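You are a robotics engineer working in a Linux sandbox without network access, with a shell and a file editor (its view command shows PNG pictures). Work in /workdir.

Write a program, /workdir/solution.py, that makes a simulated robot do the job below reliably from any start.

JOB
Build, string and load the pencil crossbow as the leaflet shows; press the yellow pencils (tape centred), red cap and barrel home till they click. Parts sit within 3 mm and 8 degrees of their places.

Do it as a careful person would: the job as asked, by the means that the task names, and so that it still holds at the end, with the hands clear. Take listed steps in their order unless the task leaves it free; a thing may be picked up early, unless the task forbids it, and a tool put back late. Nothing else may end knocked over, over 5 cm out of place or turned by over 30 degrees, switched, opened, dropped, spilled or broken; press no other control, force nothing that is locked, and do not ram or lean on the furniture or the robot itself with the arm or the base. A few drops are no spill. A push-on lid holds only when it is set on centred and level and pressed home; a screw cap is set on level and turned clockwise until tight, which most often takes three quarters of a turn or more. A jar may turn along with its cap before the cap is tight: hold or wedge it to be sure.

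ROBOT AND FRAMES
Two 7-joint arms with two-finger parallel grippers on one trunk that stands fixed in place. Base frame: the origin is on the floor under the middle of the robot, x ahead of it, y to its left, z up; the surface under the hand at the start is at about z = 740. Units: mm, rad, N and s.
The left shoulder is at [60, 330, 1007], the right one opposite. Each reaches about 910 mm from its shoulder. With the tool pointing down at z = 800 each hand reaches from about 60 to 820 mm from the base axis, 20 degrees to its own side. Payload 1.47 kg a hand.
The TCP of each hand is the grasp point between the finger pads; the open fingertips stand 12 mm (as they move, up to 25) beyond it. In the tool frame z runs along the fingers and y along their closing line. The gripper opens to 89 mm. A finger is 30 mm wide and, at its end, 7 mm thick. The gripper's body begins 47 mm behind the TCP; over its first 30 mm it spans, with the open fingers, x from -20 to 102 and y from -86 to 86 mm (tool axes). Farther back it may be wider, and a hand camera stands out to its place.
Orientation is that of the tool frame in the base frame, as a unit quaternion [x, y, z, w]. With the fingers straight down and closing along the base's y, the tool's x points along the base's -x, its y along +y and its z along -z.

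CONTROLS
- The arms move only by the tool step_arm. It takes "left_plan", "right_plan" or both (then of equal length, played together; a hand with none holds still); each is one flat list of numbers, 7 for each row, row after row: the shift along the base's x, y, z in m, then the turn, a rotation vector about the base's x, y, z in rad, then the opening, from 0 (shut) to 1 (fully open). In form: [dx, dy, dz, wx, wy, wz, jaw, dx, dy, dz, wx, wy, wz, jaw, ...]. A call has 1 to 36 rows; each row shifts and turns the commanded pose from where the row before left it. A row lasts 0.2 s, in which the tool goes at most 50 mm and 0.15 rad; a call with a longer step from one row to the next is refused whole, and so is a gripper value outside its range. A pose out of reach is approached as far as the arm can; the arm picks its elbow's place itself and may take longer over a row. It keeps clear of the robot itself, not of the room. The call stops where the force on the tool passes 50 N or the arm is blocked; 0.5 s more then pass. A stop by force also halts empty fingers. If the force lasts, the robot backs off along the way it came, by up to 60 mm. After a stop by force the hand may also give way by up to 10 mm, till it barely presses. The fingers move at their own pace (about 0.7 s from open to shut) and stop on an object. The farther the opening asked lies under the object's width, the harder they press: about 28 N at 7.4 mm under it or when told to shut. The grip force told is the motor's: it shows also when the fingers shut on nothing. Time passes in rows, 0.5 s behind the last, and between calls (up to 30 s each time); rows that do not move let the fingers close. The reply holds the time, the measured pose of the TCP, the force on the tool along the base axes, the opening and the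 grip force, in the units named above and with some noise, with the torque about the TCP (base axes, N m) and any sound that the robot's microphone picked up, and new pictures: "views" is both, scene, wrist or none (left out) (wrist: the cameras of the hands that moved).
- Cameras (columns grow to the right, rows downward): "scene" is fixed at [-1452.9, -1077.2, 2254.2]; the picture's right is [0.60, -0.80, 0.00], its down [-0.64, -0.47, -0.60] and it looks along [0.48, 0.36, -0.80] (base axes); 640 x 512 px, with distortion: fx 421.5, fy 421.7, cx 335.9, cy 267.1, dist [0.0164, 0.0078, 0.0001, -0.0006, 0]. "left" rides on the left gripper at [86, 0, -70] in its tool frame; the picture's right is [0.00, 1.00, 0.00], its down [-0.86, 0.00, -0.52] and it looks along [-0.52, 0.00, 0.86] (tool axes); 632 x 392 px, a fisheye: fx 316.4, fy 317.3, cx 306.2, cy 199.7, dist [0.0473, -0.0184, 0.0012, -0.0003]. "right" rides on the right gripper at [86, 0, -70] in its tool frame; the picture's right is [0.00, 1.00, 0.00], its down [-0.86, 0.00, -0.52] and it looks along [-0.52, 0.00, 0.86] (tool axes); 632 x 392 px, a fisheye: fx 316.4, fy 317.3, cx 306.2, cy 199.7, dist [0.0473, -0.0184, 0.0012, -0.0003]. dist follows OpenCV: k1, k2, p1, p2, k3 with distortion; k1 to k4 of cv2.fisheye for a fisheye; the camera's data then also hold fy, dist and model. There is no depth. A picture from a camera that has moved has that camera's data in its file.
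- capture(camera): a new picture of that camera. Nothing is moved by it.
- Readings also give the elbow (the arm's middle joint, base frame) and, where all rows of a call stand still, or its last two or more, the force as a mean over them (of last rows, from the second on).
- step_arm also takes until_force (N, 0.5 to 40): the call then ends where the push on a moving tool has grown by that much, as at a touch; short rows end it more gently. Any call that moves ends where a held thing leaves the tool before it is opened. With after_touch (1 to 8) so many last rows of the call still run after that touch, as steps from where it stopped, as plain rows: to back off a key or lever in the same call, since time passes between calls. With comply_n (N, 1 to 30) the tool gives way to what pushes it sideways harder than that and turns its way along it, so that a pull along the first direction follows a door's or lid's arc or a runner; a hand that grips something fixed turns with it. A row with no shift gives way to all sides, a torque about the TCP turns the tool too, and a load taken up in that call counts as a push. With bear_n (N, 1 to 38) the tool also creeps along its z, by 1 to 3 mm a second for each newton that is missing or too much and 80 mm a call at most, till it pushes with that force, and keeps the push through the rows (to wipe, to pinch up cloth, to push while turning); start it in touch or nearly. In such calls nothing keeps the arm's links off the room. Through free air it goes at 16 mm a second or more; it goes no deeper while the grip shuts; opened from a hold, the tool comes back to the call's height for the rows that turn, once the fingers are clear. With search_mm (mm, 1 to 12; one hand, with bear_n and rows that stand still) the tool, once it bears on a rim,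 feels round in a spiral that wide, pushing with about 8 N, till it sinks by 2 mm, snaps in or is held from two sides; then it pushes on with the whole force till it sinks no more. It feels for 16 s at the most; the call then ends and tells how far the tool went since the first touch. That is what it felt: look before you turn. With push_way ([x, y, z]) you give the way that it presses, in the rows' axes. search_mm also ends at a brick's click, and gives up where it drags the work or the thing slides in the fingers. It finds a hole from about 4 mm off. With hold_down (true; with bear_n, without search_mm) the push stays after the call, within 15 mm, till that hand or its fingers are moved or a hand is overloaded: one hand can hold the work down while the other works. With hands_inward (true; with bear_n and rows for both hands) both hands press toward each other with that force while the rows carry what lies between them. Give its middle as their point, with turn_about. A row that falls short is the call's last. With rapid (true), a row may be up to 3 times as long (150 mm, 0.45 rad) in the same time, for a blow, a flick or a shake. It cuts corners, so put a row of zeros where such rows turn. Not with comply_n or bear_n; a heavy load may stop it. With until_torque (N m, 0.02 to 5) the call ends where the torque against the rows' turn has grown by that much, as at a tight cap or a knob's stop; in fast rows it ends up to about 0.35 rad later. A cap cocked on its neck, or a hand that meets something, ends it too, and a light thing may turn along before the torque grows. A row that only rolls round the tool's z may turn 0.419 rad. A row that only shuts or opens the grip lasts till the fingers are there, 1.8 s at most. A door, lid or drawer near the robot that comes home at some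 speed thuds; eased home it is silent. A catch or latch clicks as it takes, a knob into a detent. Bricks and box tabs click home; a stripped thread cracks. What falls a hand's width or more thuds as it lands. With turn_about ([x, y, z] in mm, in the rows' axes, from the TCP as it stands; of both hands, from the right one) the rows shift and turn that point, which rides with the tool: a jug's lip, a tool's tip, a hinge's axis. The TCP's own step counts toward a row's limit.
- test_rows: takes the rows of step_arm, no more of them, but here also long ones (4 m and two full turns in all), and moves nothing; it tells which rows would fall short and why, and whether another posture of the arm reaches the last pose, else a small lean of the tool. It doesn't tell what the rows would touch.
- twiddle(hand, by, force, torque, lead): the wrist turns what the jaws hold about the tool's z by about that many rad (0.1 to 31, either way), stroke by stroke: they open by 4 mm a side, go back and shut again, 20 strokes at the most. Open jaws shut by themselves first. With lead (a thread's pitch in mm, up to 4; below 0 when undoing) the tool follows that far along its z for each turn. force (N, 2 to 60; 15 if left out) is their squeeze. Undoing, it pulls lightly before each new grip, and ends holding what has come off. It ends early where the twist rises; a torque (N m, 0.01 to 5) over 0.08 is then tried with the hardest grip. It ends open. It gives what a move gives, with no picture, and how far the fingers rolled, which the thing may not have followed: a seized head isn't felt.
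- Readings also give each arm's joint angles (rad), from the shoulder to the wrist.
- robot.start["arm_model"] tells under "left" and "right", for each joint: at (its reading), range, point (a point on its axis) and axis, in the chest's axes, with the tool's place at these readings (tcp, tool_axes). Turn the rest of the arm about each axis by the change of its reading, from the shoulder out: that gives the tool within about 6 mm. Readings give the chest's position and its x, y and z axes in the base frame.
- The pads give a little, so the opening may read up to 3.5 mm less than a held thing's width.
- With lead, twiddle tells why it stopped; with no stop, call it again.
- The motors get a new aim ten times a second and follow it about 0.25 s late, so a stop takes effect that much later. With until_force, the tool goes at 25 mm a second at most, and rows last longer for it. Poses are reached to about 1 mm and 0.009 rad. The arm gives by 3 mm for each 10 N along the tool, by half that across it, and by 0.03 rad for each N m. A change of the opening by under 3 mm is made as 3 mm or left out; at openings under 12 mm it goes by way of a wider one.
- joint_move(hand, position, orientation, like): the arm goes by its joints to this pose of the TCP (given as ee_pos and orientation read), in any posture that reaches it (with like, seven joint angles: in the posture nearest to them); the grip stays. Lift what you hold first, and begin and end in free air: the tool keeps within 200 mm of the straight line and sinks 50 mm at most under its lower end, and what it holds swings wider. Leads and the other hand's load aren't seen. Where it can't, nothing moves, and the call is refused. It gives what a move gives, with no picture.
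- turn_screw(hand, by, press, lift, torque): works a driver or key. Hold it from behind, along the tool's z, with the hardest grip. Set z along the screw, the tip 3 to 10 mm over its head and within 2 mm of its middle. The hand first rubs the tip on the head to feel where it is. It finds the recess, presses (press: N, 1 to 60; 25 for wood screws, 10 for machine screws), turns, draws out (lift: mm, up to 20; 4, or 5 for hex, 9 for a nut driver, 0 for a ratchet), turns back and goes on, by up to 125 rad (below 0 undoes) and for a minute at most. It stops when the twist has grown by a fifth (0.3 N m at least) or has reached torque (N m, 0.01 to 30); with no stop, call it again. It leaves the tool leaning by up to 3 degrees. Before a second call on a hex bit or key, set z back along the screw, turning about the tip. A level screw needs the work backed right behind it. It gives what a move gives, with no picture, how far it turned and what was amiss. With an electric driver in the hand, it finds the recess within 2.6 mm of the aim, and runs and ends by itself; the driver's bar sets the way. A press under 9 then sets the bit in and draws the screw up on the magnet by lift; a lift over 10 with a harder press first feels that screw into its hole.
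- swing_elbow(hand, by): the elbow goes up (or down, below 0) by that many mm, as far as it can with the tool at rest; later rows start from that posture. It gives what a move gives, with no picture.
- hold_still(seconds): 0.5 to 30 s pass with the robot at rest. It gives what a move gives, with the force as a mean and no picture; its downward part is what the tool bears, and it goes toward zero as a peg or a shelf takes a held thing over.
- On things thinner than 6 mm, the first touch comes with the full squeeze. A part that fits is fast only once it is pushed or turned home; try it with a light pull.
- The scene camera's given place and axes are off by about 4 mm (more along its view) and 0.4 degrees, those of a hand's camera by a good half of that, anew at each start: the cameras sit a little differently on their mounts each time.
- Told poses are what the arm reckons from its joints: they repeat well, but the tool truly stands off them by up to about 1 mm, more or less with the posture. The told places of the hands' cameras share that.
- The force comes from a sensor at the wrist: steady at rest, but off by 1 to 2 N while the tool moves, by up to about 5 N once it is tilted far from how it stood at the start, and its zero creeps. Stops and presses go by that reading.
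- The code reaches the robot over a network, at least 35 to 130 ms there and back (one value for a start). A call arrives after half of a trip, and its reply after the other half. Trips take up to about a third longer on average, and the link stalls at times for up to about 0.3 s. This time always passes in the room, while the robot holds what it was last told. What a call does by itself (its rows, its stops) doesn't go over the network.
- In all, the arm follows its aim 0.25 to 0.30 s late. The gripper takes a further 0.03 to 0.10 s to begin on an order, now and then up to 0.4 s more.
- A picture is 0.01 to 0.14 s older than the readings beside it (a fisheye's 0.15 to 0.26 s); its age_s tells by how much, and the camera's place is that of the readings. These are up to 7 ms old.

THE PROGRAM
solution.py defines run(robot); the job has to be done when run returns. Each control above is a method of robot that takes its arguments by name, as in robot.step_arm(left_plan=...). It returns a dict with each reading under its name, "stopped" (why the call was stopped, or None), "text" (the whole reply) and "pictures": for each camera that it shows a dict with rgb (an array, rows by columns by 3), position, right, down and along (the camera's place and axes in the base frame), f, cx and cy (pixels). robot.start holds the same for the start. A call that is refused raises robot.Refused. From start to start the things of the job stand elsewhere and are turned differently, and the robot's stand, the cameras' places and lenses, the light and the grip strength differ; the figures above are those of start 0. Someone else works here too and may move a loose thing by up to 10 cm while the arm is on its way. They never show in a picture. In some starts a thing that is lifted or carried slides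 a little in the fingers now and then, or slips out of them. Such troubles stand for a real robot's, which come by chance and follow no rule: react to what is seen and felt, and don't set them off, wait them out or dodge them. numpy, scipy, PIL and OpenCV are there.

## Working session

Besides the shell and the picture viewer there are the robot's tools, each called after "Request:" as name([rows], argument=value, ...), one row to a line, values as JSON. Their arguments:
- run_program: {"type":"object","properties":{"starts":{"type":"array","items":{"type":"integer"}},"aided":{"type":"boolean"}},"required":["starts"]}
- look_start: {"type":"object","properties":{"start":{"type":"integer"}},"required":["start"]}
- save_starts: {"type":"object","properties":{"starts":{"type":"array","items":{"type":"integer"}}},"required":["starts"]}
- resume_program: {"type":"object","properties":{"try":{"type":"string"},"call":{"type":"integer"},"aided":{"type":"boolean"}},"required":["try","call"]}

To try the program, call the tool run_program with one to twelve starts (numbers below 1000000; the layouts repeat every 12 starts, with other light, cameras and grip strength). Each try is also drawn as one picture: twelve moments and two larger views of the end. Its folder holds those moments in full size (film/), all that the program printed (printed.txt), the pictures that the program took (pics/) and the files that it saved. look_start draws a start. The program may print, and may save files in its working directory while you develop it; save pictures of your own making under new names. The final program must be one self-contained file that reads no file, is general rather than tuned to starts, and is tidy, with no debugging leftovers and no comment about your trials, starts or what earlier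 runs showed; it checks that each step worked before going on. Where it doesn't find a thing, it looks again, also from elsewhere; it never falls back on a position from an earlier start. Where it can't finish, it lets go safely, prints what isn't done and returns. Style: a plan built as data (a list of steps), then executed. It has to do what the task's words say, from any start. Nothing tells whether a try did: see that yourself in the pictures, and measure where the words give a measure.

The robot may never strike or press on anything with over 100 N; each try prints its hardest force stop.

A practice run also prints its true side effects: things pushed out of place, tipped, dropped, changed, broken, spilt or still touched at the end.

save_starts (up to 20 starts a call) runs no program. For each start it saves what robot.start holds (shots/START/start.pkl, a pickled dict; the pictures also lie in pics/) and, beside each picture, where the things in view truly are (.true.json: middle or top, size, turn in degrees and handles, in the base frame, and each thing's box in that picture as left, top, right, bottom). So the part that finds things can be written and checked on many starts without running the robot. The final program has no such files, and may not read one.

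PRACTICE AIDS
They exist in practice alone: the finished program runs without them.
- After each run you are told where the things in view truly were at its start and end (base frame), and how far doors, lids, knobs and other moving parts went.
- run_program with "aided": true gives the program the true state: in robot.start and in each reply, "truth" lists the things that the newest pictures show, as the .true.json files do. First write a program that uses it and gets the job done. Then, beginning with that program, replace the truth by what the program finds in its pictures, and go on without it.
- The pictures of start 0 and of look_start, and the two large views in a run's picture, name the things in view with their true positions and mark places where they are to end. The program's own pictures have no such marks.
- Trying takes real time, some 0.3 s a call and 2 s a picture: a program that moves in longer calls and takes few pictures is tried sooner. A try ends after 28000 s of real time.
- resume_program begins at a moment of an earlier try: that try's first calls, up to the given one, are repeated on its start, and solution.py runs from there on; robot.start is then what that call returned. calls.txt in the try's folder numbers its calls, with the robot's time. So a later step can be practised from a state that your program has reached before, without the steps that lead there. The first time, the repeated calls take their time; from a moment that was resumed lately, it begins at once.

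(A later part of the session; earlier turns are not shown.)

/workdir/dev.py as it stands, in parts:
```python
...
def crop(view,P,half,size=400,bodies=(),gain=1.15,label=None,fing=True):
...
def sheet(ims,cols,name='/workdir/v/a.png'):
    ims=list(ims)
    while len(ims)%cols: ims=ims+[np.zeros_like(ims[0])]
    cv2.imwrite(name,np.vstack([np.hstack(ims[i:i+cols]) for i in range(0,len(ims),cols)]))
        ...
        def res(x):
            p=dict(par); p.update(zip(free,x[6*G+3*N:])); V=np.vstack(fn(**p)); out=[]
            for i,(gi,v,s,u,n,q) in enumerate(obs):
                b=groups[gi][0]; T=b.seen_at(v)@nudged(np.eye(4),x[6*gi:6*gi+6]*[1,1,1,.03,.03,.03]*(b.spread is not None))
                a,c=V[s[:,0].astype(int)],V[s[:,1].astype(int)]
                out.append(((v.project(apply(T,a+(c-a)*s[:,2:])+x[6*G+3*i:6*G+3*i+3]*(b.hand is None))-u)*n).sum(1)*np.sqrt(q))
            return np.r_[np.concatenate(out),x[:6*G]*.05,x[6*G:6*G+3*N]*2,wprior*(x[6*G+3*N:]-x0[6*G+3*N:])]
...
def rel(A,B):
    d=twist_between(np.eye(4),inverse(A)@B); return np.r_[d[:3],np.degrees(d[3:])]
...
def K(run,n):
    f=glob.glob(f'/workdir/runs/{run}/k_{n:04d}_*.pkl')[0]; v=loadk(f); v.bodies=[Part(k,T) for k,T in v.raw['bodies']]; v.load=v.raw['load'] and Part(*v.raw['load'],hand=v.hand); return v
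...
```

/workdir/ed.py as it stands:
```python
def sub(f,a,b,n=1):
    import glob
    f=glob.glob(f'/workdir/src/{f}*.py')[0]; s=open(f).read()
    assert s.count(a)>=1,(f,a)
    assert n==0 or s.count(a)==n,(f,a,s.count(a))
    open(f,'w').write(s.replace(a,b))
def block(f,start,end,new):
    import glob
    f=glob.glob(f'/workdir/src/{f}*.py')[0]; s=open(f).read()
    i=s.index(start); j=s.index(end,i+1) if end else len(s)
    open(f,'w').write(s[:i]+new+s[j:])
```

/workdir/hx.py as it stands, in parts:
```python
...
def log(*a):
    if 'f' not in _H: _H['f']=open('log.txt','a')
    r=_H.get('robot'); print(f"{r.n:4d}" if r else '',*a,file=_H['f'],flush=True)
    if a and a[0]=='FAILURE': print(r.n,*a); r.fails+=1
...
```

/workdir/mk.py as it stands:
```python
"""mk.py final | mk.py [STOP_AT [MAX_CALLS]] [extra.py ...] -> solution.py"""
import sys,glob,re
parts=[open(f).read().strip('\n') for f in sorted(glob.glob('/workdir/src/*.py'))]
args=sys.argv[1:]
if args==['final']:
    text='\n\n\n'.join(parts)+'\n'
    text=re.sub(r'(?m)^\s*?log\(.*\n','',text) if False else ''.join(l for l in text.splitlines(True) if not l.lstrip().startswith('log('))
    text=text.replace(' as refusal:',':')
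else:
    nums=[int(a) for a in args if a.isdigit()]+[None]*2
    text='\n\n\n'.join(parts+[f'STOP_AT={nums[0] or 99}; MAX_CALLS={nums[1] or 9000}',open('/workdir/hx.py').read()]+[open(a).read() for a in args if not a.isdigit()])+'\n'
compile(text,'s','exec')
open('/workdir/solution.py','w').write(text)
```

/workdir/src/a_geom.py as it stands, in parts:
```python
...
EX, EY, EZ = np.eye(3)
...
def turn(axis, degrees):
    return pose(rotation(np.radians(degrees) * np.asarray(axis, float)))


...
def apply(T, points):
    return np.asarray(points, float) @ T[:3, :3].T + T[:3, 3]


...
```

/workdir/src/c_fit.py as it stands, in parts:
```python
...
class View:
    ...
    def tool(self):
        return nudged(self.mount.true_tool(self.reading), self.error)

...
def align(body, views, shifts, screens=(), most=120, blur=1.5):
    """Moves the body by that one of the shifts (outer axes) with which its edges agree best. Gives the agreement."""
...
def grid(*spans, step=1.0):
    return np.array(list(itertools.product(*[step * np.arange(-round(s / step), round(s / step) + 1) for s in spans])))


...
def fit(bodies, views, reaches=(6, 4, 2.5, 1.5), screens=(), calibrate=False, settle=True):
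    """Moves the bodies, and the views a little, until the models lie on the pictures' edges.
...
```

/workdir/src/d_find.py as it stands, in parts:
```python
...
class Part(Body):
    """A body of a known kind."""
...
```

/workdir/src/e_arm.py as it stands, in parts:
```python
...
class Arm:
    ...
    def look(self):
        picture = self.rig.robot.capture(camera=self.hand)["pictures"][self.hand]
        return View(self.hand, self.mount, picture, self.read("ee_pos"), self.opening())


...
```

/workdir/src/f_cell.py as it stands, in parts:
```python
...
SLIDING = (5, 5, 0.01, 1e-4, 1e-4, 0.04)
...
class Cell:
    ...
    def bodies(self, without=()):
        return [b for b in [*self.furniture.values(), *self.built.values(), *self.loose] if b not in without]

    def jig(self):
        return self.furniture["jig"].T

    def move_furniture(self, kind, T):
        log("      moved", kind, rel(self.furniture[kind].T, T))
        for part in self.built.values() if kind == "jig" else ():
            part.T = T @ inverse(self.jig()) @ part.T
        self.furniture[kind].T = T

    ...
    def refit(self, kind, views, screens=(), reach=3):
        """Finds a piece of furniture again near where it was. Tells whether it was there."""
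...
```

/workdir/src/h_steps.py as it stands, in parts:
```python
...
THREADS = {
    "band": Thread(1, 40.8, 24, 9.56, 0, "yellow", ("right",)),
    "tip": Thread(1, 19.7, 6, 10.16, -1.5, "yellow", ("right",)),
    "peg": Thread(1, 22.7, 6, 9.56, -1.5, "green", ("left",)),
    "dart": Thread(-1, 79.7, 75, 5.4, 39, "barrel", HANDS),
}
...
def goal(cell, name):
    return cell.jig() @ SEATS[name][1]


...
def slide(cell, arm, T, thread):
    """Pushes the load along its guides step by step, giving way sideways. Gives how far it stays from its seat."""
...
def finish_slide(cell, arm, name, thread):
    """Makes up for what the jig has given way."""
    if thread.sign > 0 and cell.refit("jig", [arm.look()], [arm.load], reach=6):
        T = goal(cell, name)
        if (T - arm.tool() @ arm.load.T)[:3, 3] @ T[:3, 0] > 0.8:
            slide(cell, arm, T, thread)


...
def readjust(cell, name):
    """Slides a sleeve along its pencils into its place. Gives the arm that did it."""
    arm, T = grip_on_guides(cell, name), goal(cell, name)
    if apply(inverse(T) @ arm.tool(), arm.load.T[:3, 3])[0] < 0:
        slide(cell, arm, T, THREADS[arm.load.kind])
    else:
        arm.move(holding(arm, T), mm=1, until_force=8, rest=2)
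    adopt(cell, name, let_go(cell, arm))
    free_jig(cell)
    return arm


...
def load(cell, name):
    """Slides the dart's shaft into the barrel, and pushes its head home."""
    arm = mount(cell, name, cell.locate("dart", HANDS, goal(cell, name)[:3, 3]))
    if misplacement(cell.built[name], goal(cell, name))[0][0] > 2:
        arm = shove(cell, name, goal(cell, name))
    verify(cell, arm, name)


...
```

```bash
cd /workdir; sed -n 60,100p dev.py; for r in runs/033_*; do echo "== $r"; grep -E "FAIL|jammed|no direct|refused|stood|string|#" $r/log.txt | grep -v "heard\|STEP\|felt\|push on\|at a touch\|grown" | sed 's/  */ /g' | cut -c1-170 | head -14; done
```

```text
    v.size=np.array(v.rgb.shape[1::-1]); v.maps={}; v.raw=d; v.tag=f[:-4].split('_')[-1]; v.file=f
    return v
def loadrun(d,pat='*'):
    m={}; return [loadk(f,m) for f in sorted(glob.glob(f'/workdir/runs/{d}/k_*_{pat}.pkl'))]
def truth(s):
    th={}
    for f in glob.glob(f'/workdir/shots/{s%12}/pics/*.true.json'):
        for t in json.load(open(f))['things']: th[(t['name'],tuple(t['centre']))]=t
    return list(th.values())
def load008(s):
    vs=loadrun(f'008_start{s}')
    for h in HANDS: learn_wood([v for v in vs if v.hand==h and v.tag=='survey'])
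    return vs
def tpose(t): return shift(*t['centre'])@turn(EZ,t['yaw'] or 0)
NAMES={'saddle':'cross saddle','cap':'cross cap','tip':'string tip','band':'wound band','peg':'banded clothes peg','yellow':'taped pencil','green':'stock pencil','barrel':'short barrel','dart':'eraser-tipped dart'}
def loadcal(s):
    al=load008(s); c=pickle.load(open(f'/workdir/v/cal{s}.pkl','rb'))
    for v in al: v.mount.error=c['err'][v.hand]
    return al,[Body(SHAPES[k],T) for k,T in zip(('jig','rack','tray','leaflet'),c['T'])]
def rel(A,B):
    d=twist_between(np.eye(4),inverse(A)@B); return np.r_[d[:3],np.degrees(d[3:])]
def log(*a): print(*a) if VERB else None
VERB=0
def K(run,n):
    f=glob.glob(f'/workdir/runs/{run}/k_{n:04d}_*.pkl')[0]; v=loadk(f); v.bodies=[Part(k,T) for k,T in v.raw['bodies']]; v.load=v.raw['load'] and Part(*v.raw['load'],hand=v.hand); return v
def full(v,bodies=(),scale=1):
    im=np.clip(255*(np.ascontiguousarray(v.rgb[:,:,::-1])/255.)**0.8*1.15,0,255).astype(np.uint8); im=cv2.resize(im,None,fx=scale,fy=scale,interpolation=cv2.INTER_CUBIC)
    others=list(bodies)+[Body(fingers(v.opening),np.eye(4),hand=v.hand)]
    for k,b in enumerate(bodies):
        idx,_=visible_edges(v,b,others)
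        for p in (v.project(apply(b.seen_at(v),b.shape.points[idx]))+.5)*scale-.5: cv2.circle(im,(int(p[0]*4),int(p[1]*4)),2,[(255,255,0),(255,0,255),(0,255,255),(0,255,0)][k%4],-1,cv2.LINE_AA,2)
    return im
def held(v,half=30,size=330,over=True):
    return crop(v,apply(v.tool(),[0,0,fingertip(v.opening)-5]),half,size,[v.load] if over and v.load else [])
def KS(run,a,b,tag='*'):
    ns=[int(f.split('/k_')[1][:4]) for f in sorted(glob.glob(f'/workdir/runs/{run}/k_*_{tag}.pkl'))]
    vs=[K(run,n) for n in ns if a<=n<=b]; m={}
    for v in vs: v.mount=m.setdefault(v.hand,v.mount)
    return vs
def TR(v,kind): return [t for t in v.raw['truth'] if NAMES[kind] in t['name']]
def TRUTH(p): return ''
== runs/033_start168
 734 stood (array([-5.91, 13.24, 15.54]), 0, 123, np.float64(0.82), '')
1072 string [0.9 0.9 0.9 0.9 0.9 0.8 0.7 0.2 0. 0. 0. 0.3 0.7 0.8 0.9 0.9 0.9 0.9 0.9 1. 1. ]
1072 string [1. 1. 0.9 0.9 1. 1. 1. 0.7 0.1 0. 0. 0. 0. 0.5 0.9 1. 1. 0.9 0.8 0.7 0.7]
== runs/033_start169
 716 stood (array([ 3.78, 14.33, 15.19]), 0, 108, np.float64(0.82), '')
1046 string [1. 1. 1. 1. 1. 1. 0.9 0.3 0. 0. 0. 0. 0.4 0.9 1. 1. 1. 1. 1. 1. 1. ]
1046 string [0.9 0.9 0.9 0.9 1. 1. 1. 0.9 0.4 0. 0. 0. 0. 0. 0.4 0.9 0.9 0.9 0.9 0.9 0.8]
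== runs/033_start170
 760 stood (array([ 1.79, 1.78, 15.55]), 0, 175, np.float64(0.81), '')
1101 string [1. 1. 1. 1. 1. 1. 0.8 0.3 0. 0. 0. 0.1 0.5 0.9 1. 1. 1. 1. 1. 1. 1. ]
1101 string [0.9 0.9 0.9 1. 1. 1. 0.9 0.5 0.1 0. 0. 0. 0. 0.3 0.8 1. 0.9 0.9 0.9 0.9 0.8]
1118 refused it found no way there; nothing moved
== runs/033_start171
 738 stood (array([ 5.51, -4.11, 15.1 ]), 0, -48, np.float64(0.81), '')
1058 string [1. 1. 1. 1. 1. 1. 1. 0.6 0.1 0. 0. 0. 0.2 0.8 1. 1. 1. 1. 1. 1. 1. ]
1058 string [1. 1. 1. 1. 1. 1. 1. 1. 0.6 0. 0. 0. 0. 0.1 0.7 1. 1. 1. 0.9 0.9 0.8]
== runs/033_start172
 736 stood (array([ 1.34, 0.7 , 15.3 ]), 0, 21, np.float64(0.73), '')
1068 string [1. 1. 1. 1. 1. 1. 0.9 0.3 0. 0. 0. 0.1 0.7 1. 1. 1. 1. 1. 1. 1. 1. ]
1068 string [0.9 0.9 0.9 0.9 0.9 1. 1. 0.8 0.3 0. 0. 0. 0. 0.3 0.8 0.8 0.9 0.9 0.9 0.9 0.8]
== runs/033_start173
 807 stood (array([-3.73, 0.43, 15.57]), 0, 94, np.float64(0.78), '')
1142 string [1. 1. 1. 1. 1. 1. 0.9 0.5 0. 0. 0. 0. 0.6 1. 1. 1. 1. 1. 1. 1. 1. ]
1142 string [0.9 0.9 0.9 0.9 0.9 0.9 0.9 0.8 0.3 0. 0. 0. 0. 0.1 0.7 0.9 0.9 0.9 0.9 0.9 0.8]
== runs/033_start174
 397 # 502.4 {'stopped': 'stopped in row 4 (right hand): the held thing left the tool; the commanded pose is now the measured one'}
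 397 FAILURE the cap slipped out of the fingers lay>carry_over>travel><genexpr>>glide><genexpr>>follow>check_load
 801 stood (array([-18.75, 1.27, 15.44]), 0, -112, np.float64(0.79), '')
1135 string [1. 1. 1. 1. 1. 1. 0.9 0.6 0.1 0. 0. 0. 0.5 0.9 1. 1. 1. 1. 1. 1. 1. ]
1135 string [1. 1. 1. 1. 1. 1. 1. 0.9 0.4 0. 0. 0. 0. 0.1 0.7 0.9 0.9 0.9 0.9 0.8 0.7]
== runs/033_start175
 583 FAILURE the left band is not in its place thread_on>verify
 778 stood (array([-0.79, -0.67, 13.93]), 0, 8, np.float64(0.74), '')
1108 string [1. 1. 1. 1. 1. 1. 0.9 0.4 0. 0. 0. 0. 0.4 0.9 1. 1. 1. 1. 1. 1. 1. ]
1108 string [0.9 0.9 0.9 0.9 0.9 0.9 0.9 0.8 0.3 0. 0. 0. 0. 0.1 0.6 0.8 0.8 0.9 0.9 0.9 0.8]
== runs/033_start176
 98 FAILURE the saddle is not where it was lay>fetch>pick>last_look
 770 stood (array([24.36, 17.6 , 14.58]), 0, 167, np.float64(0.84), '')
1106 string [1. 1. 1. 1. 1. 1. 0.9 0.4 0. 0. 0. 0.1 0.6 0.9 1. 1. 1. 1. 1. 1. 1. ]
1106 string [1. 1. 1. 1. 1. 1. 1. 0.9 0.3 0. 0. 0. 0. 0.2 0.8 0.9 0.9 0.9 0.9 0.9 0.9]
== runs/033_start177
 462 jammed 0 0
 724 stood (array([-0.18, 17.22, 14.9 ]), 1, 106, np.float64(0.79), '')
1053 string [1. 1. 1. 1. 1. 1. 1. 0.6 0.1 0. 0. 0. 0.5 1. 1. 1. 1. 1. 1. 1. 1. ]
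1053 string [0.9 0.9 0.9 0.9 0.9 0.9 1. 0.8 0.2 0. 0. 0. 0. 0.2 0.8 0.9 0.9 0.9 0.9 0.9 0.8]
== runs/033_start178
 797 stood (array([-19.74, -6.46, 15.23]), 7, -61, np.float64(0.55), '')
 859 stood (array([-7.81, 1.28, 14.23]), 0, -37, np.float64(0.73), '')
1199 string [1. 1. 1. 1. 1. 1. 0.8 0.3 0. 0. 0. 0.1 0.7 1. 1. 1. 1. 1. 1. 1. 1. ]
1199 string [0.9 0.9 0.9 0.9 1. 1. 1. 0.7 0.1 0. 0. 0. 0. 0.3 0.8 0.9 0.9 0.9 0.9 0.8 0.8]
== runs/033_start179
 713 stood (array([-19.13, 12.96, 14.86]), 0, 155, np.float64(0.79), '')
1047 string [1. 1. 1. 1. 1. 1. 0.9 0.6 0.1 0. 0. 0. 0.4 0.9 1. 1. 1. 1. 1. 1. 1. ]
1047 string [1. 1. 1. 1. 1. 1. 1. 1. 0.6 0.1 0. 0. 0. 0.2 0.7 1. 1. 0.9 0.9 0.9 0.8]
```

```bash
cd /workdir; export OMP_NUM_THREADS=1; cat > q.py <<'EOF'
from dev import *
ims=[]
for s in range(168,180):
    run=f'033_start{s}'
    ns=sorted(int(f.split('/k_')[1][:4]) for f in glob.glob(f'/workdir/runs/{run}/k_*.pkl'))
    v=K(run,ns[-3]); jig=[b for b in v.bodies if b.kind=='jig'][0]
    ims.append(crop(v,apply(jig.T,[0,-10,65]),115,400,label=s))
sheet(ims,4)
EOF
python q.py
```

```text
(no output)
```

View /workdir/v/a.png

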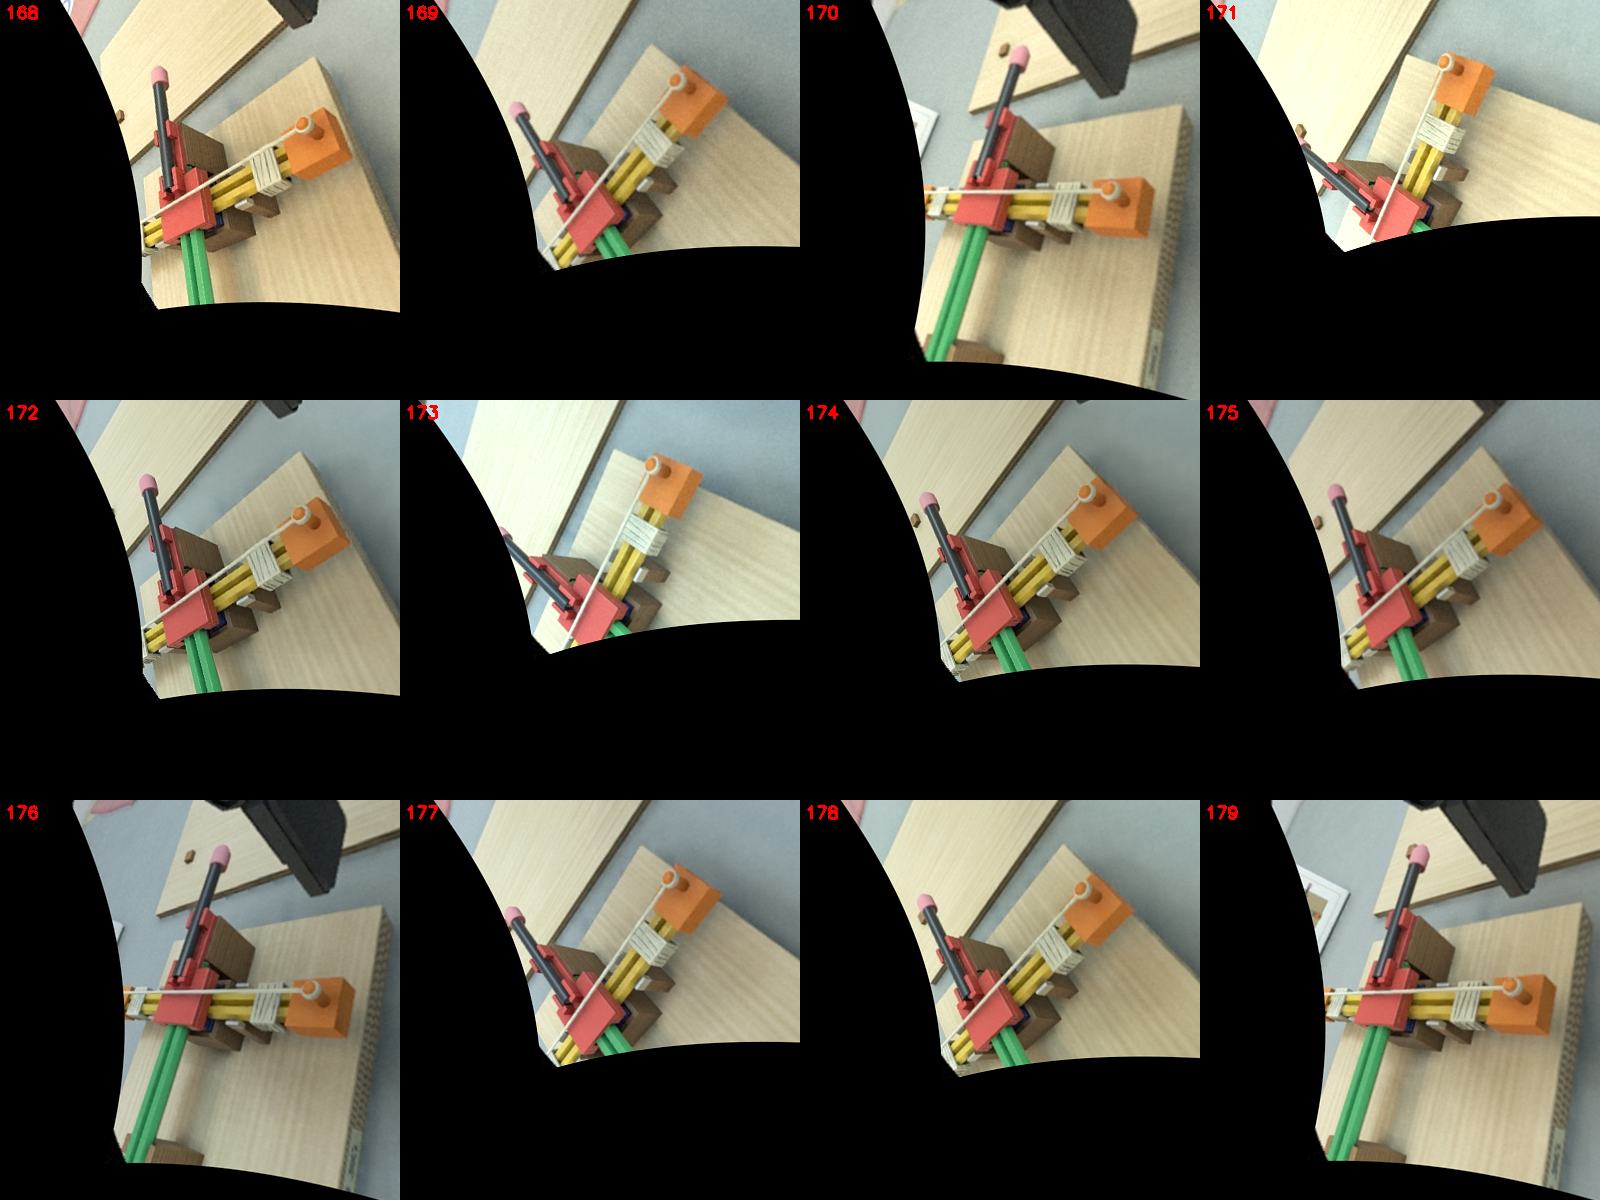

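```bash
cd /workdir; cat leaf.py | head -40; ls -t v | head -40; ls v | grep -i leaf
```

```text
from cam import *
import glob
fs=sorted(glob.glob('runs/003_start0/pics/*left.png'))[1:]
TL=np.array([832.9,345.3,1003.2]);TR=np.array([764.1,-62.3,1003.7]);BL=np.array([689.6,370,745])
ex=TR-TL; ey=BL-TL
i=0; out={}
for r in range(3):
    for c in (range(4) if r%2==0 else range(3,-1,-1)):
        cam=load(fs[i]); i+=1
        u,v=np.meshgrid(np.linspace(-.03,1.03,800),np.linspace(-.03,1.03,700))
        P=TL+ex*(0.02+0.96*(c+u)/4)[...,None]+ey*(0.10+0.88*(r+v)/3)[...,None]
        m=proj(cam,P).astype(np.float32)
        im=cv2.remap(cam['rgb'][:,:,::-1],m[...,0],m[...,1],cv2.INTER_CUBIC)
        im=np.clip(im*1.25,0,255).astype(np.uint8)
        out[r*4+c]=im; cv2.imwrite(f'v/panel{r*4+c+1}.png',im)
for g in range(3):
    cv2.imwrite(f'v/leaf{g}.png',np.vstack([np.hstack([out[g*4],out[g*4+1]]),np.hstack([out[g*4+2],out[g*4+3]])]))
a.png
d1.txt
d2.txt
p0.txt
b0.txt
r1a.txt
o2.txt
o3.txt
o1.txt
pts.pkl
o1
o0
b.png
tips11.pkl
o2
tips5.pkl
tips10.pkl
tips4.pkl
tips9.pkl
tips3.pkl
tips8.pkl
tips2.pkl
tips7.pkl
tips1.pkl
tips6.pkl
tips0.pkl
parts11.pkl
parts5.pkl
parts4.pkl
parts10.pkl
parts3.pkl
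parts9.pkl
parts2.pkl
parts8.pkl
parts1.pkl
parts7.pkl
parts0.pkl
parts6.pkl
cal11.pkl
cal10.pkl
leaf0.png
leaf1.png
leaf2.png
```

View /workdir/v/leaf2.png

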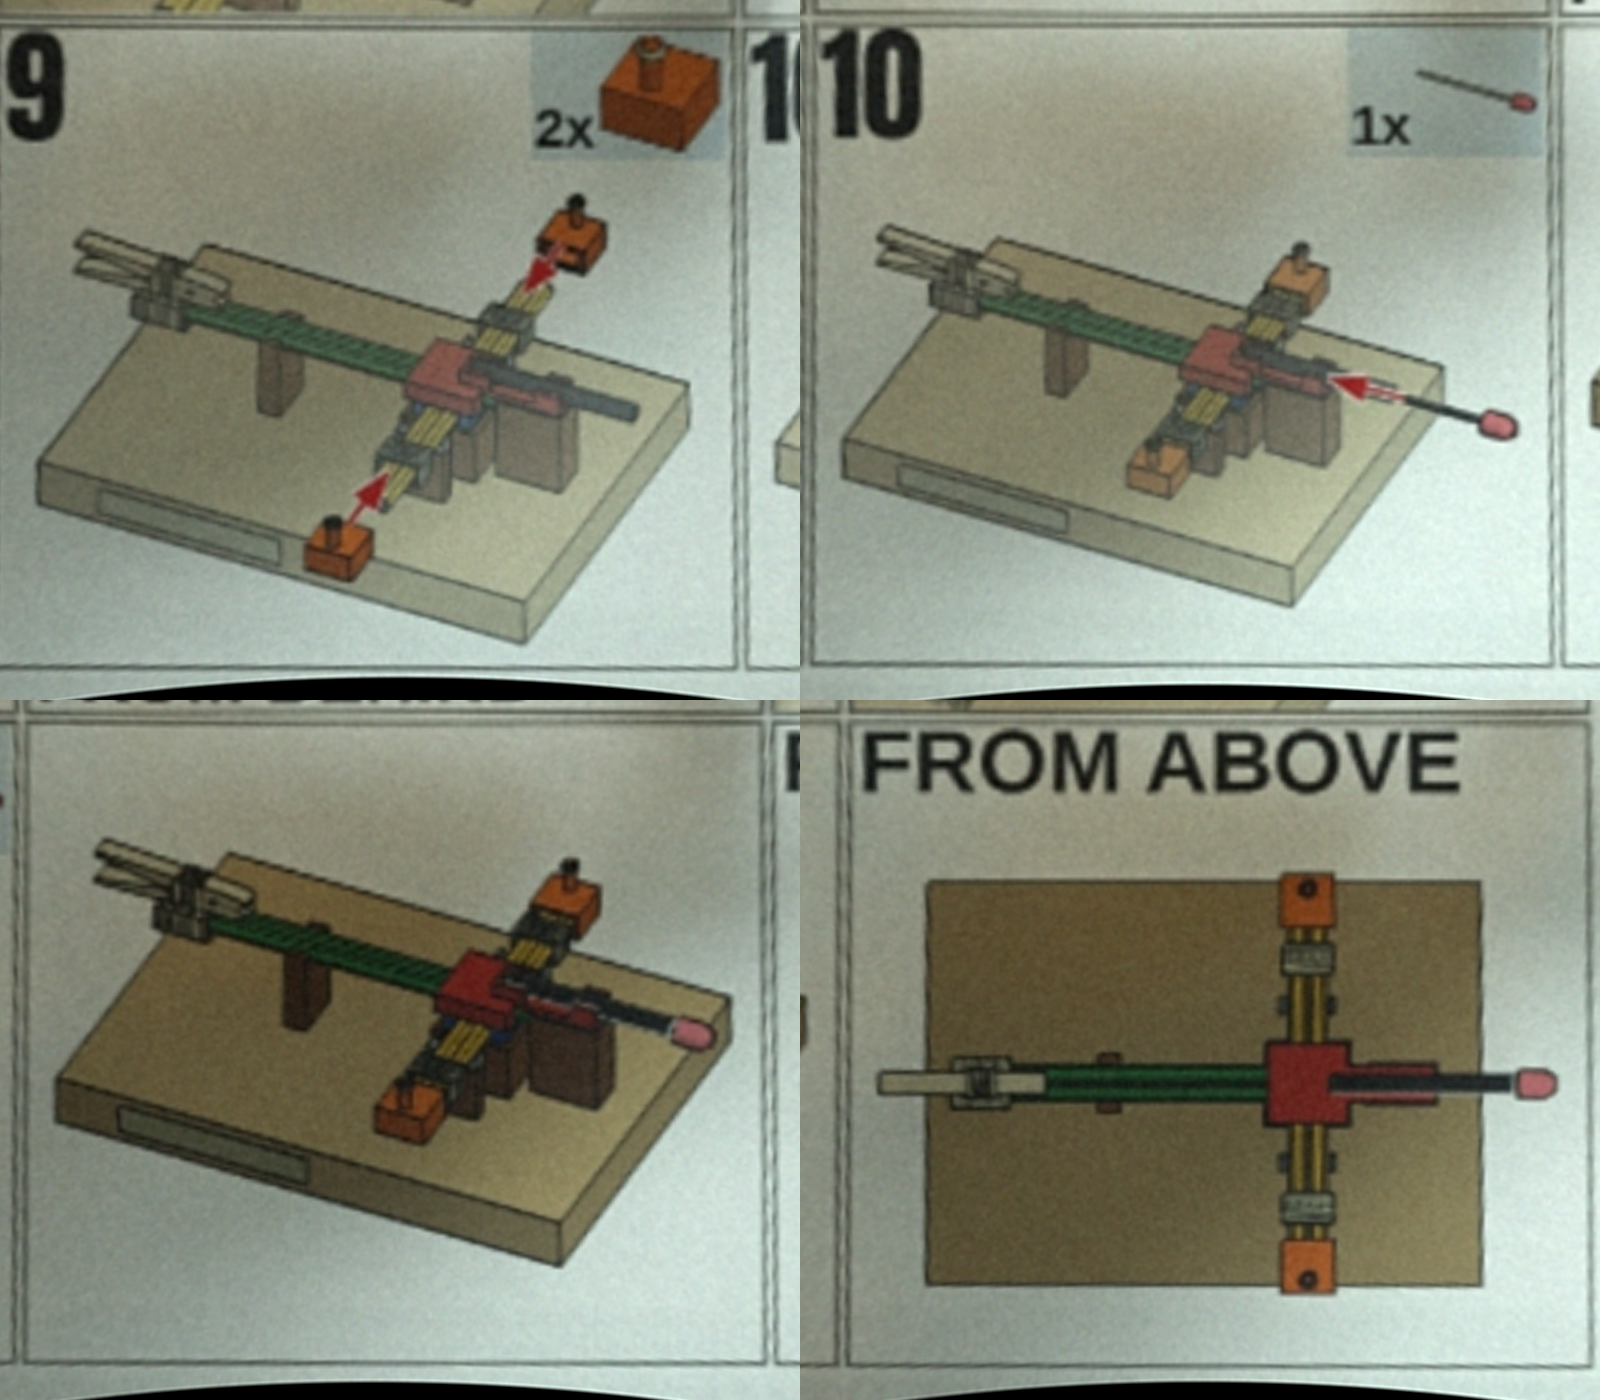

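```bash
cd /workdir; export OMP_NUM_THREADS=1; for r in runs/03[123]_*; do awk -v r=$r '/STEP/{s=$3" "$4" "$5} /slide/{f=1;l=$0} /refit jig/{if(f){print r, s, $1, $4, $5; getline; if ($2=="moved") print "      ", $0; f=0}}' $r/log.txt; done | sed 's/  */ /g' | paste -sd' ' | sed 's/runs\//\n/g' | grep -v "load dart" | cut -c1-130 | awk '{ if ($0 ~ /moved/) {split($0,a,"["); gsub("]","",a[2]); n=split(a[2],b," "); if (b[1]*b[1]+b[2]*b[2]>2.5 || b[6]*b[6]>0.3) print} else print}' | head -80; sed -n '/^def align/,/^def /p' src/c_fit.py src/d_find.py
```

```text
031_start145 thread_on left band 647 0.48 378  647 moved jig [ 2.05 -3.41 0. -0. 0. -0.59] 
031_start145 thread_on left band 666 0.76 1141  666 moved jig [ 0.17 -0.91 0. -0. 0. -1.07] 
031_start150 thread_on left band 858 0.49 374  858 moved jig [ 2.08 -3.35 0. -0. 0. -0.51] 
031_start150 thread_on left band 876 0.78 1149  876 moved jig [ 0.38 -1.07 0. -0. 0. -1.34] 
031_start151 thread_on left band 577 0.4 374 
031_start152 thread_on left band 975 0.45 391  975 moved jig [ 1.33 -5.13 0. 0. -0. -0.76] 
031_start152 thread_on left band 996 0.77 1155  996 moved jig [ 0.83 0.39 0. 0. 0. -1.12] 
031_start153 thread_on left band 616 0.49 360  616 moved jig [ 0.97 -3.26 0. -0. 0. -0.28] 
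031_start153 thread_on left band 633 0.77 1150  633 moved jig [ 0.86 -0.26 0. -0. 0. -1.15] 
031_start155 thread_on left band 658 0.57 402  658 moved jig [ 1.13 -1.53 0. -0. -0. -0.5 ] 
032_start158 thread_on left band 802 0.62 376  802 moved jig [ 1.17 -3.33 0. -0. 0. -1. ] 
032_start159 thread_on left band 627 0.47 369  627 moved jig [ 2.04 -3.13 0. -0. 0. -0.57] 
032_start159 thread_on left band 650 0.77 1163  650 moved jig [-0.03 -0.65 0. -0. 0. -0.94] 
032_start162 thread_on left band 738 0.54 374  738 moved jig [ 1.35 -3.13 0. -0. 0. -0.81] 
032_start163 thread_on left band 576 0.37 233 
032_start163 thread_on left band 631 0.76 1133  631 moved jig [-0.37 -1.47 0. -0. 0. -0.65] 
032_start165 thread_on left band 648 0.26 368 
033_start169 thread_on left band 564 0.6 381  564 moved jig [ 0.6 -1.8 0. -0. -0. -0.41] 
033_start171 second_tip left tip 1032 0.59 387  1032 moved jig [ 0.97 -1.46 -0. -0. 0. -0.5 ] 
033_start172 thread_on left band 577 0.59 370  577 moved jig [ 1.27 -3.66 0. -0. 0. -0.91] 
033_start172 thread_on left band 593 0.78 1160  593 moved jig [ 0.74 -0.47 0. 0. 0. -0.81] 
033_start174 thread_on left band 645 0.6 374  645 moved jig [ 1.14 -3.55 0. -0. 0. -1.02] 
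033_start174 second_tip left tip 1103 0.54 400  1103 moved jig [-0.72 -1.62 0. 0. 0. -0.35] 
033_start174 second_tip left tip 1123 0.71 1130  1123 moved jig [ 2.35 -0.98 0. -0. 0. -0.74] 
033_start175 thread_on left band 569 0.4 398 
033_start175 thread_on left band 643 0.72 885  643 moved jig [ 2.64 -3.89 0. 0. 0. -1.64] 
033_start176 first_tip right tip 957 0.72 1084  957 moved jig [1.57 3.48 0. 0. 0. 1.51] 
033_start177 thread_on left band 571 0.65 372  571 moved jig [ 0.76 -1.89 -0. -0. -0. -0.66] 
033_start177 second_tip left tip 1021 0.58 401  1021 moved jig [-0.25 -1.21 -0. -0. -0. -0.58] 
033_start177 second_tip left tip 1041 0.74 1117  1041 moved jig [ 1.49 -1.39 -0. -0. -0. -0.57] 
033_start178 second_tip left tip 1187 0.72 1083  1187 moved jig [ 1.12 -1.72 0. -0. 0. -0.61] 
def align(body, views, shifts, screens=(), most=120, blur=1.5):
    """Moves the body by that one of the shifts (outer axes) with which its edges agree best. Gives the agreement."""
    votes, total = np.zeros(len(shifts)), 1e-6
    for view in views:
        index, pixels, n, outward, share = expected_edges(view, body, list(screens) + own_fingers(view, [body]), most)
        share = share * body.shape.emphasis[index]
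        centre = apply(body.seen_at(view), body.shape.centre)
        moves = shifts if body.hand is None else shifts @ view.tool()[:3, :3].T
        field = sample(edge_field(view, body.colour, blur), pixels + (view.project(centre + moves) - view.project(centre))[:, None])
        wanted = np.c_[n[:, 0] ** 2 - n[:, 1] ** 2, 2 * n[:, 0] * n[:, 1], -n * outward[:, None]] * share[:, None]
        votes += field.reshape(len(shifts), -1) @ wanted.ravel()
        total += share.sum()
    votes = votes / total - 0.001 * np.linalg.norm(shifts, axis=1)
    body.T = shift(*shifts[votes.argmax()]) @ body.T
    return votes.max()


def agreement(body, views, screens=(), blur=0.8):
```

```bash
cd /workdir; export OMP_NUM_THREADS=1; cat > q.py <<'EOF'
from dev import *
for run,n in [('031_start151',577),('032_start163',576),('032_start165',648),('033_start175',569),('031_start145',647),('031_start152',975),('031_start150',858),('033_start172',577),('033_start169',564),('033_start171',1032)]:
    v=K(run,n); jig=[b for b in v.bodies if b.kind=='jig'][0]
    scr=[b for b in v.bodies if b is not jig]+[v.load]
    print(run,n)
    for yaw in (0,2,-2,-4):
        b=Part('jig',jig.T@turn(EZ,yaw),SLIDING)
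        align(b,[v],grid(6,6,0),scr,most=400); fit([b],[v],(4,3,2,1.5),scr)
        print('   ',yaw,rel(jig.T,b.T)[[0,1,5]],round(b.score,2),round(b.support))
EOF
python q.py; for x in "031_start151 577" "032_start163 576" "032_start165 648"; do set -- $x; grep -A3 "^ *$2 .*refit" runs/$1/log.txt | sed 's/  */ /g'; done
```

```text
031_start151 577
    0 [ 2.15 -5.46 -0.88] 0.4 374
    2 [ 2.   -2.51  1.83] 0.28 394
    -2 [ 2.69 -6.02 -2.23] 0.56 376
    -4 [ 3.24 -6.7  -3.44] 0.41 370
032_start163 576
    0 [ 4.27 -3.3  -0.73] 0.37 233
    2 [ 5.92 -5.31  2.01] 0.17 248
    -2 [ 2.08 -4.82 -1.77] 0.73 229
    -4 [-4.06 -3.09 -3.94] 0.24 224
032_start165 648
    0 [ 5.31 -3.73 -0.23] 0.26 368
    2 [1.89 0.78 1.62] 0.31 369
    -2 [ 1.99 -4.2  -1.69] 0.7 381
    -4 [ 0.75 -3.75 -3.83] 0.28 372
033_start175 569
    0 [ 1.63 -4.71 -0.89] 0.4 398
    2 [ 1.69 -2.14  1.43] 0.3 412
    -2 [ 1.84 -5.69 -2.18] 0.55 383
    -4 [ 2.56 -6.2  -3.59] 0.42 377
031_start145 647
    0 [ 2.05 -3.41 -0.59] 0.48 378
    2 [ 2.29 -0.4   1.57] 0.38 398
    -2 [ 2.01 -5.08 -1.82] 0.57 391
    -4 [ 0.79 -4.71 -3.68] 0.31 379
031_start152 975
    0 [ 1.33 -5.13 -0.76] 0.45 391
    2 [ 1.23 -2.32  1.66] 0.34 414
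    -2 [ 2.13 -5.35 -2.03] 0.61 378
    -4 [ 2.9  -6.   -3.91] 0.38 365
031_start150 858
    0 [ 2.08 -3.35 -0.51] 0.49 374
    2 [ 0.72 -2.37  1.56] 0.39 373
    -2 [ 2.08 -5.31 -2.  ] 0.65 379
    -4 [ 0.69 -4.27 -3.73] 0.32 369
033_start172 577
    0 [ 1.27 -3.66 -0.91] 0.59 370
    2 [ 0.08 -2.2   1.63] 0.43 359
    -2 [ 0.81 -5.67 -1.9 ] 0.55 366
    -4 [ 0.   -2.13 -4.  ] 0.31 336
033_start169 564
    0 [ 0.6  -1.8  -0.41] 0.6 381
    2 [-0.37 -0.2   1.77] 0.4 369
    -2 [-0.15 -4.94 -1.93] 0.47 362
    -4 [ 0.81 -5.69 -3.64] 0.4 359
033_start171 1032
    0 [ 0.97 -1.46 -0.5 ] 0.59 387
    2 [ 0.54 -0.14  1.44] 0.4 380
    -2 [ 1.26 -2.64 -1.56] 0.5 392
    -4 [ 0.68 -6.61 -4.02] 0.42 379
 577 refit jig 0.4 374
 591 refit jig 0.41 1113
 591 FAILURE the jig is not where it was thread_on>verify>examine
 591 STEP thread_on left band 1 733.5
 576 refit jig 0.37 233
 590 refit jig 0.56 510
 590 moved jig [ 2.69 -3.91 0. -0. 0. -1.08]
 590 verify left band [-25.56 0.49 0.25 -0.01 -0.14 -0.14] [0.15, 0.73] [0.56, 1.52] 
 648 refit jig 0.26 368
 662 refit jig 0.49 551
 662 moved jig [ 2.58 -3.56 0. -0. -0. -0.96]
 662 verify left band [-1.59 0.33 0.06 0.24 -0.32 -0.65] [0.5, 0.79] [1.11, 1.61] 
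```

```bash
cd /workdir; export OMP_NUM_THREADS=1; cat > q.py <<'EOF'
from ed import *
block('f','    def refit(','    def survey','''    def refit(self, kind, views, screens=(), reach=3):
        """Finds a piece of furniture again near where it was, be it a little turned. Tells whether it was there."""
        known = self.furniture[kind]
        screens, best = self.bodies([known]) + list(screens), None
        for yaw, span in ((0, reach), (1.6, max(reach, 6)), (-1.6, max(reach, 6))):
            body = Part(kind, known.T @ turn(EZ, yaw), SLIDING)
            align(body, views, grid(span, span, 0), screens, most=400)
            fit([body], views, (4, 3, 2, 1.5), screens)
            log("      refit", kind, yaw, round(body.score, 2), round(body.support))
            if best is None or body.score > best.score + 0.04:
                best = body
            if best.score > (0.68 if len(views) > 1 else 0.6):
                break
        if best.score > 0.42 and best.support > 40:
            self.move_furniture(kind, best.T)
            return True
        return False

''')
block('h','def finish_slide','def enter','''def finish_slide(cell, arm, name, thread):
    """Makes up for what the jig has given way."""
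    for _ in range(2):
        if thread.sign < 0 or not cell.refit("jig", [arm.look()], [arm.load], reach=6):
            return
        T = goal(cell, name)
        if (T - arm.tool() @ arm.load.T)[:3, 3] @ T[:3, 0] < 0.8 or -thread.stop > slide(cell, arm, T, thread) > 0:
            return


''')
EOF
sed -i 's/ or -thread.stop > slide(cell, arm, T, thread) > 0:/:/' q.py; sed -i 's/^            return\n\n\n//' q.py; grep -h "slide\|refit\|moved" runs/033_start177/log.txt | sed -n '/^ *1000/,/^ *1041/p' | sed 's/  */ /g' | head -50;  grep -h "refit" runs/033_*/log.txt | awk '{k=$3" "($5>600?"multi":"single"); b=int($4*20)/20; c[k" "b]++} END{for(x in c) print x, c[x]}' | sort
```

```text
jig multi 0.55 1
jig multi 0.6 2
jig multi 0.65 9
jig multi 0.7 77
jig multi 0.75 152
jig multi 0.8 96
jig multi 0.85 1
jig single 0.4 1
jig single 0.5 9
jig single 0.55 21
jig single 0.6 35
jig single 0.65 21
jig single 0.7 13
jig single 0.75 60
jig single 0.8 57
jig single 0.85 13
jig single 0.9 14
rack multi 0.6 4
rack multi 0.65 9
rack multi 0.7 41
rack multi 0.75 34
tray multi 0.55 2
tray multi 0.6 10
tray multi 0.65 7
tray multi 0.7 5
tray single 0.45 1
tray single 0.5 4
tray single 0.55 10
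tray single 0.6 19
tray single 0.65 41
tray single 0.7 27
tray single 0.75 8
tray single 0.8 1
tray single 0.95 1
```

```bash
cd /workdir; export OMP_NUM_THREADS=1; cat > q.py <<'EOF'
from ed import *
block('f','    def refit(','    def survey','''    def refit(self, kind, views, screens=(), reach=3):
        """Finds a piece of furniture again near where it was, be it a little turned. Tells whether it was there."""
        known = self.furniture[kind]
        screens, best = self.bodies([known]) + list(screens), None
        for yaw, span in ((0, reach), (1.6, max(reach, 6)), (-1.6, max(reach, 6))):
            body = Part(kind, known.T @ turn(EZ, yaw), SLIDING)
            align(body, views, grid(span, span, 0), screens, most=400)
            fit([body], views, (4, 3, 2, 1.5), screens)
            log("      refit", kind, round(body.score, 2), round(body.support), yaw)
            if best is None or body.score > best.score + 0.04:
                best = body
            if best.score > (0.68 if len(views) > 1 else 0.6):
                break
        if best.score > 0.42 and best.support > 40:
            self.move_furniture(kind, best.T)
            return True
        return False

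''')
block('h','def finish_slide','def enter','''def finish_slide(cell, arm, name, thread):
    """Makes up for what the jig has given way."""
    for _ in range(2):
        if thread.sign < 0 or not cell.refit("jig", [arm.look()], [arm.load], reach=6):
            break
        T = goal(cell, name)
        if (T - arm.tool() @ arm.load.T)[:3, 3] @ T[:3, 0] < 0.8:
            break
        slide(cell, arm, T, thread)


''')
sub('h','''        slide(cell, arm, T, THREADS[arm.load.kind])
''','''        slide(cell, arm, T, THREADS[arm.load.kind])
        finish_slide(cell, arm, name, THREADS[arm.load.kind])
''')
EOF
python q.py; cat > q.py <<'EOF'
from dev import *
import sys
for run in sorted(glob.glob('runs/033_*'))[int(sys.argv[1])::2]:
    run=run.split('/')[1]
    for f in sorted(glob.glob(f'runs/{run}/k_*_sightload.pkl')+glob.glob(f'runs/{run}/k_*_finishslide.pkl')):
        n=int(f.split('/k_')[1][:4]); v=K(run,n); jig=[b for b in v.bodies if b.kind=='jig'][0]
        scr=[b for b in v.bodies if b is not jig]+[v.load]; res=[]
        for yaw in (0,1.6,-1.6):
            b=Part('jig',jig.T@turn(EZ,yaw),SLIDING); r=6 if yaw or 'finish' in f else 3
            align(b,[v],grid(r,r,0),scr,most=400); fit([b],[v],(4,3,2,1.5),scr); res.append(b)
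            if res[0].score>0.6: break
        if len(res)>1: print(run,n,v.tag,v.load.kind,*[f"{rel(jig.T,b.T)[[0,1,5]]} {b.score:.2f}" for b in res], '<<<' if max(b.score for b in res)>res[0].score+.04 else '',flush=True)
EOF
python q.py 0 > v/o1.txt & python q.py 1 > v/o2.txt; wait; cat v/o1.txt v/o2.txt
```

```text
033_start168 635 sightload peg [ 1.66  0.16 -0.02] 0.60 [0.43 0.52 0.23] 0.60 [ 1.23 -0.19 -1.23] 0.46 
033_start170 540 sightload band [ 0.05 -0.7  -0.14] 0.60 [0.09 0.16 0.38] 0.56 [ 0.09 -1.01 -0.37] 0.58 
033_start170 902 sightload tip [-0.05  1.03 -0.19] 0.52 [-0.1   2.91  0.97] 0.45 [ 0.42 -1.4  -1.11] 0.44 
033_start170 935 finishslide tip [-0.13 -0.73 -0.18] 0.52 [0.   0.52 0.75] 0.47 [ 0.06 -1.48 -0.57] 0.47 
033_start170 1040 sightload tip [-0.46 -1.73 -0.35] 0.58 [-0.03  0.82  0.86] 0.49 [-0.63 -2.52 -0.65] 0.55 
033_start170 1071 finishslide tip [-0.2  -0.44 -0.09] 0.55 [0.22 1.52 0.67] 0.53 [-0.41 -2.13 -0.93] 0.47 
033_start172 577 finishslide band [ 1.27 -3.66 -0.91] 0.59 [ 0.18 -2.43  1.48] 0.42 [ 1.39 -4.   -1.3 ] 0.63 <<<
033_start172 1042 finishslide tip [ 0.06  0.17 -0.04] 0.59 [-0.34  0.69  0.92] 0.53 [-0.36 -1.65 -0.8 ] 0.57 
033_start174 645 finishslide band [ 1.14 -3.55 -1.02] 0.60 [ 1.56 -0.16  1.17] 0.43 [ 1.31 -4.   -1.55] 0.65 <<<
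033_start174 1103 finishslide tip [-0.72 -1.62 -0.35] 0.54 [-0.78  0.17  1.07] 0.48 [-0.85 -2.71 -1.07] 0.53 
033_start176 904 sightload tip [ 0.16  0.94 -0.11] 0.54 [0.27 2.87 1.16] 0.43 [ 0.24  0.32 -0.41] 0.50 
033_start176 936 finishslide tip [0.52 0.12 0.11] 0.54 [0.25 1.29 0.56] 0.56 [-0.1  -0.03 -1.01] 0.40 
033_start176 1048 sightload tip [-0.75 -1.47 -0.15] 0.60 [-0.69  1.07  1.64] 0.46 [-0.97 -2.56 -0.61] 0.60 
033_start176 1080 finishslide tip [0.18 0.42 0.03] 0.59 [0.06 1.14 0.86] 0.47 [-0.37 -2.16 -1.04] 0.54 
033_start178 1010 sightload tip [0.43 1.73 0.07] 0.56 [0.52 2.45 0.76] 0.46 [ 1.14 -1.77 -1.21] 0.49 
033_start178 1040 finishslide tip [-0.06 -0.61 -0.09] 0.55 [-0.04 -0.09  0.27] 0.53 [ 0.12 -1.48 -0.54] 0.53 
033_start178 1136 sightload tip [-0.22 -0.9  -0.16] 0.59 [-0.43  0.38  1.09] 0.48 [-0.48 -1.98 -0.67] 0.56 
033_start178 1167 finishslide tip [ 0.3  -0.33 -0.21] 0.56 [-0.14  0.47  0.96] 0.49 [ 0.01 -1.64 -0.75] 0.53 
033_start169 449 sightload band [ 0.18  1.06 -0.16] 0.57 [-0.23  3.12  0.65] 0.49 [ 0.43 -0.66 -1.17] 0.42 
033_start169 564 finishslide band [ 0.6  -1.8  -0.41] 0.60 [ 0.09 -0.53  0.91] 0.46 [ 0.32 -3.15 -1.14] 0.54 
033_start169 988 sightload tip [-0.57 -2.37 -0.3 ] 0.56 [-0.68 -0.78  0.96] 0.49 [-1.01 -4.38 -1.2 ] 0.47 
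033_start169 1020 finishslide tip [ 0.58  0.12 -0.14] 0.56 [0.01 1.26 1.45] 0.44 [-0.11 -2.64 -1.24] 0.54 
033_start171 1032 finishslide tip [ 0.97 -1.46 -0.5 ] 0.59 [0.65 0.05 1.3 ] 0.41 [ 0.9  -2.49 -1.07] 0.55 
033_start173 1084 sightload tip [-0.55 -0.57  0.02] 0.59 [0.07 1.88 1.17] 0.47 [-0.72 -2.17 -0.81] 0.53 
033_start175 459 sightload band [-0.18  1.5   0.18] 0.53 [-0.18  1.78  0.35] 0.53 [ 0.23 -0.29 -0.54] 0.47 
033_start175 569 finishslide band [ 1.63 -4.71 -0.89] 0.40 [ 2.18 -1.26  1.25] 0.34 [ 1.88 -5.44 -2.05] 0.56 <<<
033_start175 1049 sightload tip [-0.69 -1.36 -0.03] 0.57 [-0.84 -0.93  0.52] 0.47 [-0.89 -2.81 -0.74] 0.53 
033_start175 1082 finishslide tip [ 0.39 -0.93 -0.4 ] 0.54 [-0.04 -0.33  0.95] 0.38 [ 0.23 -1.76 -0.74] 0.55 
033_start177 629 sightload peg [ 2.19  0.96 -0.16] 0.58 [1.89 1.22 0.63] 0.47 [ 1.66  0.78 -0.32] 0.57 
033_start177 662 finishslide peg [-0.93 -0.14  0.04] 0.57 [-0.39  0.06  1.28] 0.44 [-0.82 -0.18 -1.13] 0.42 
033_start177 1021 finishslide tip [-0.25 -1.21 -0.58] 0.58 [-0.28 -0.1   0.42] 0.48 [-0.55 -2.24 -0.95] 0.56 
033_start179 527 sightload band [ 0.17 -0.65  0.09] 0.55 [ 0.11 -0.4   0.44] 0.53 [-0.1  -2.05 -0.45] 0.52 
033_start179 561 finishslide band [-0.18 -0.2  -0.02] 0.58 [-0.82  0.8   1.54] 0.47 [ 0.01 -0.57 -0.44] 0.53 
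033_start179 647 finishslide peg [1.55 0.15 0.07] 0.60 [0.2  0.42 0.25] 0.57 [ 0.69 -0.06 -0.84] 0.39 
033_start179 859 sightload tip [-0.25  0.28 -0.18] 0.54 [-0.25  1.37  0.5 ] 0.51 [ 0.33 -2.38 -1.12] 0.42 
033_start179 890 finishslide tip [-0.18 -0.08  0.02] 0.53 [-0.43  1.29  0.6 ] 0.51 [-0.27 -0.46 -0.53] 0.45 
033_start179 989 sightload tip [-0.74 -1.01 -0.05] 0.60 [-1.03  0.53  1.61] 0.47 [-0.96 -2.01 -0.41] 0.58 
033_start179 1021 finishslide tip [ 0.26 -0.41 -0.19] 0.58 [-0.14  0.61  1.23] 0.44 [-0.32 -2.64 -1.08] 0.53 
```

```bash
cd /workdir; export OMP_NUM_THREADS=1; python mk.py 99 2600; (timeout 560 python dry.py from=9 0 2 4 > v/d1.txt 2>&1 & timeout 560 python dry.py from=9 1 5 8 > v/d2.txt 2>&1; wait); tail -n 12 v/d1.txt v/d2.txt | cut -c1-200
```

```text
==> v/d1.txt <==
== layout 0 calls 431 picks r1.6 r1.0 l0.9 l1.8 l1.8 r1.7 l1.0 r1.9 l0.6 warn [] t 13
== layout 2 calls 480 picks r1.0 r0.8 r13.8 r1.4 l1.8 r2.1 l1.9 r1.9 r1.2 r1.9 r0.3 warn [] t 11
== layout 4 calls 442 picks r1.0 r1.2 l1.2 r1.9 l1.8 r1.0 r1.1 r1.9 l0.3 warn [] t 11

==> v/d2.txt <==
== layout 1 calls 424 picks r3.4 r1.0 l1.2 r2.1 l1.9 r2.1 r0.7 r1.9 l0.3 warn [] t 12
== layout 5 calls 475 picks r1.0 r1.6 r13.8 r1.4 l2.2 r3.6 l2.0 r1.2 l1.3 r3.4 l0.9 warn [] t 14
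FAILURE the string can't be led that way straighten>comb>carry_slowly
== layout 8 calls 437 picks r1.0 r1.0 l1.1 l3.8 l1.8 r1.1 l0.8 r1.9 r0.3 warn [] t 12
```

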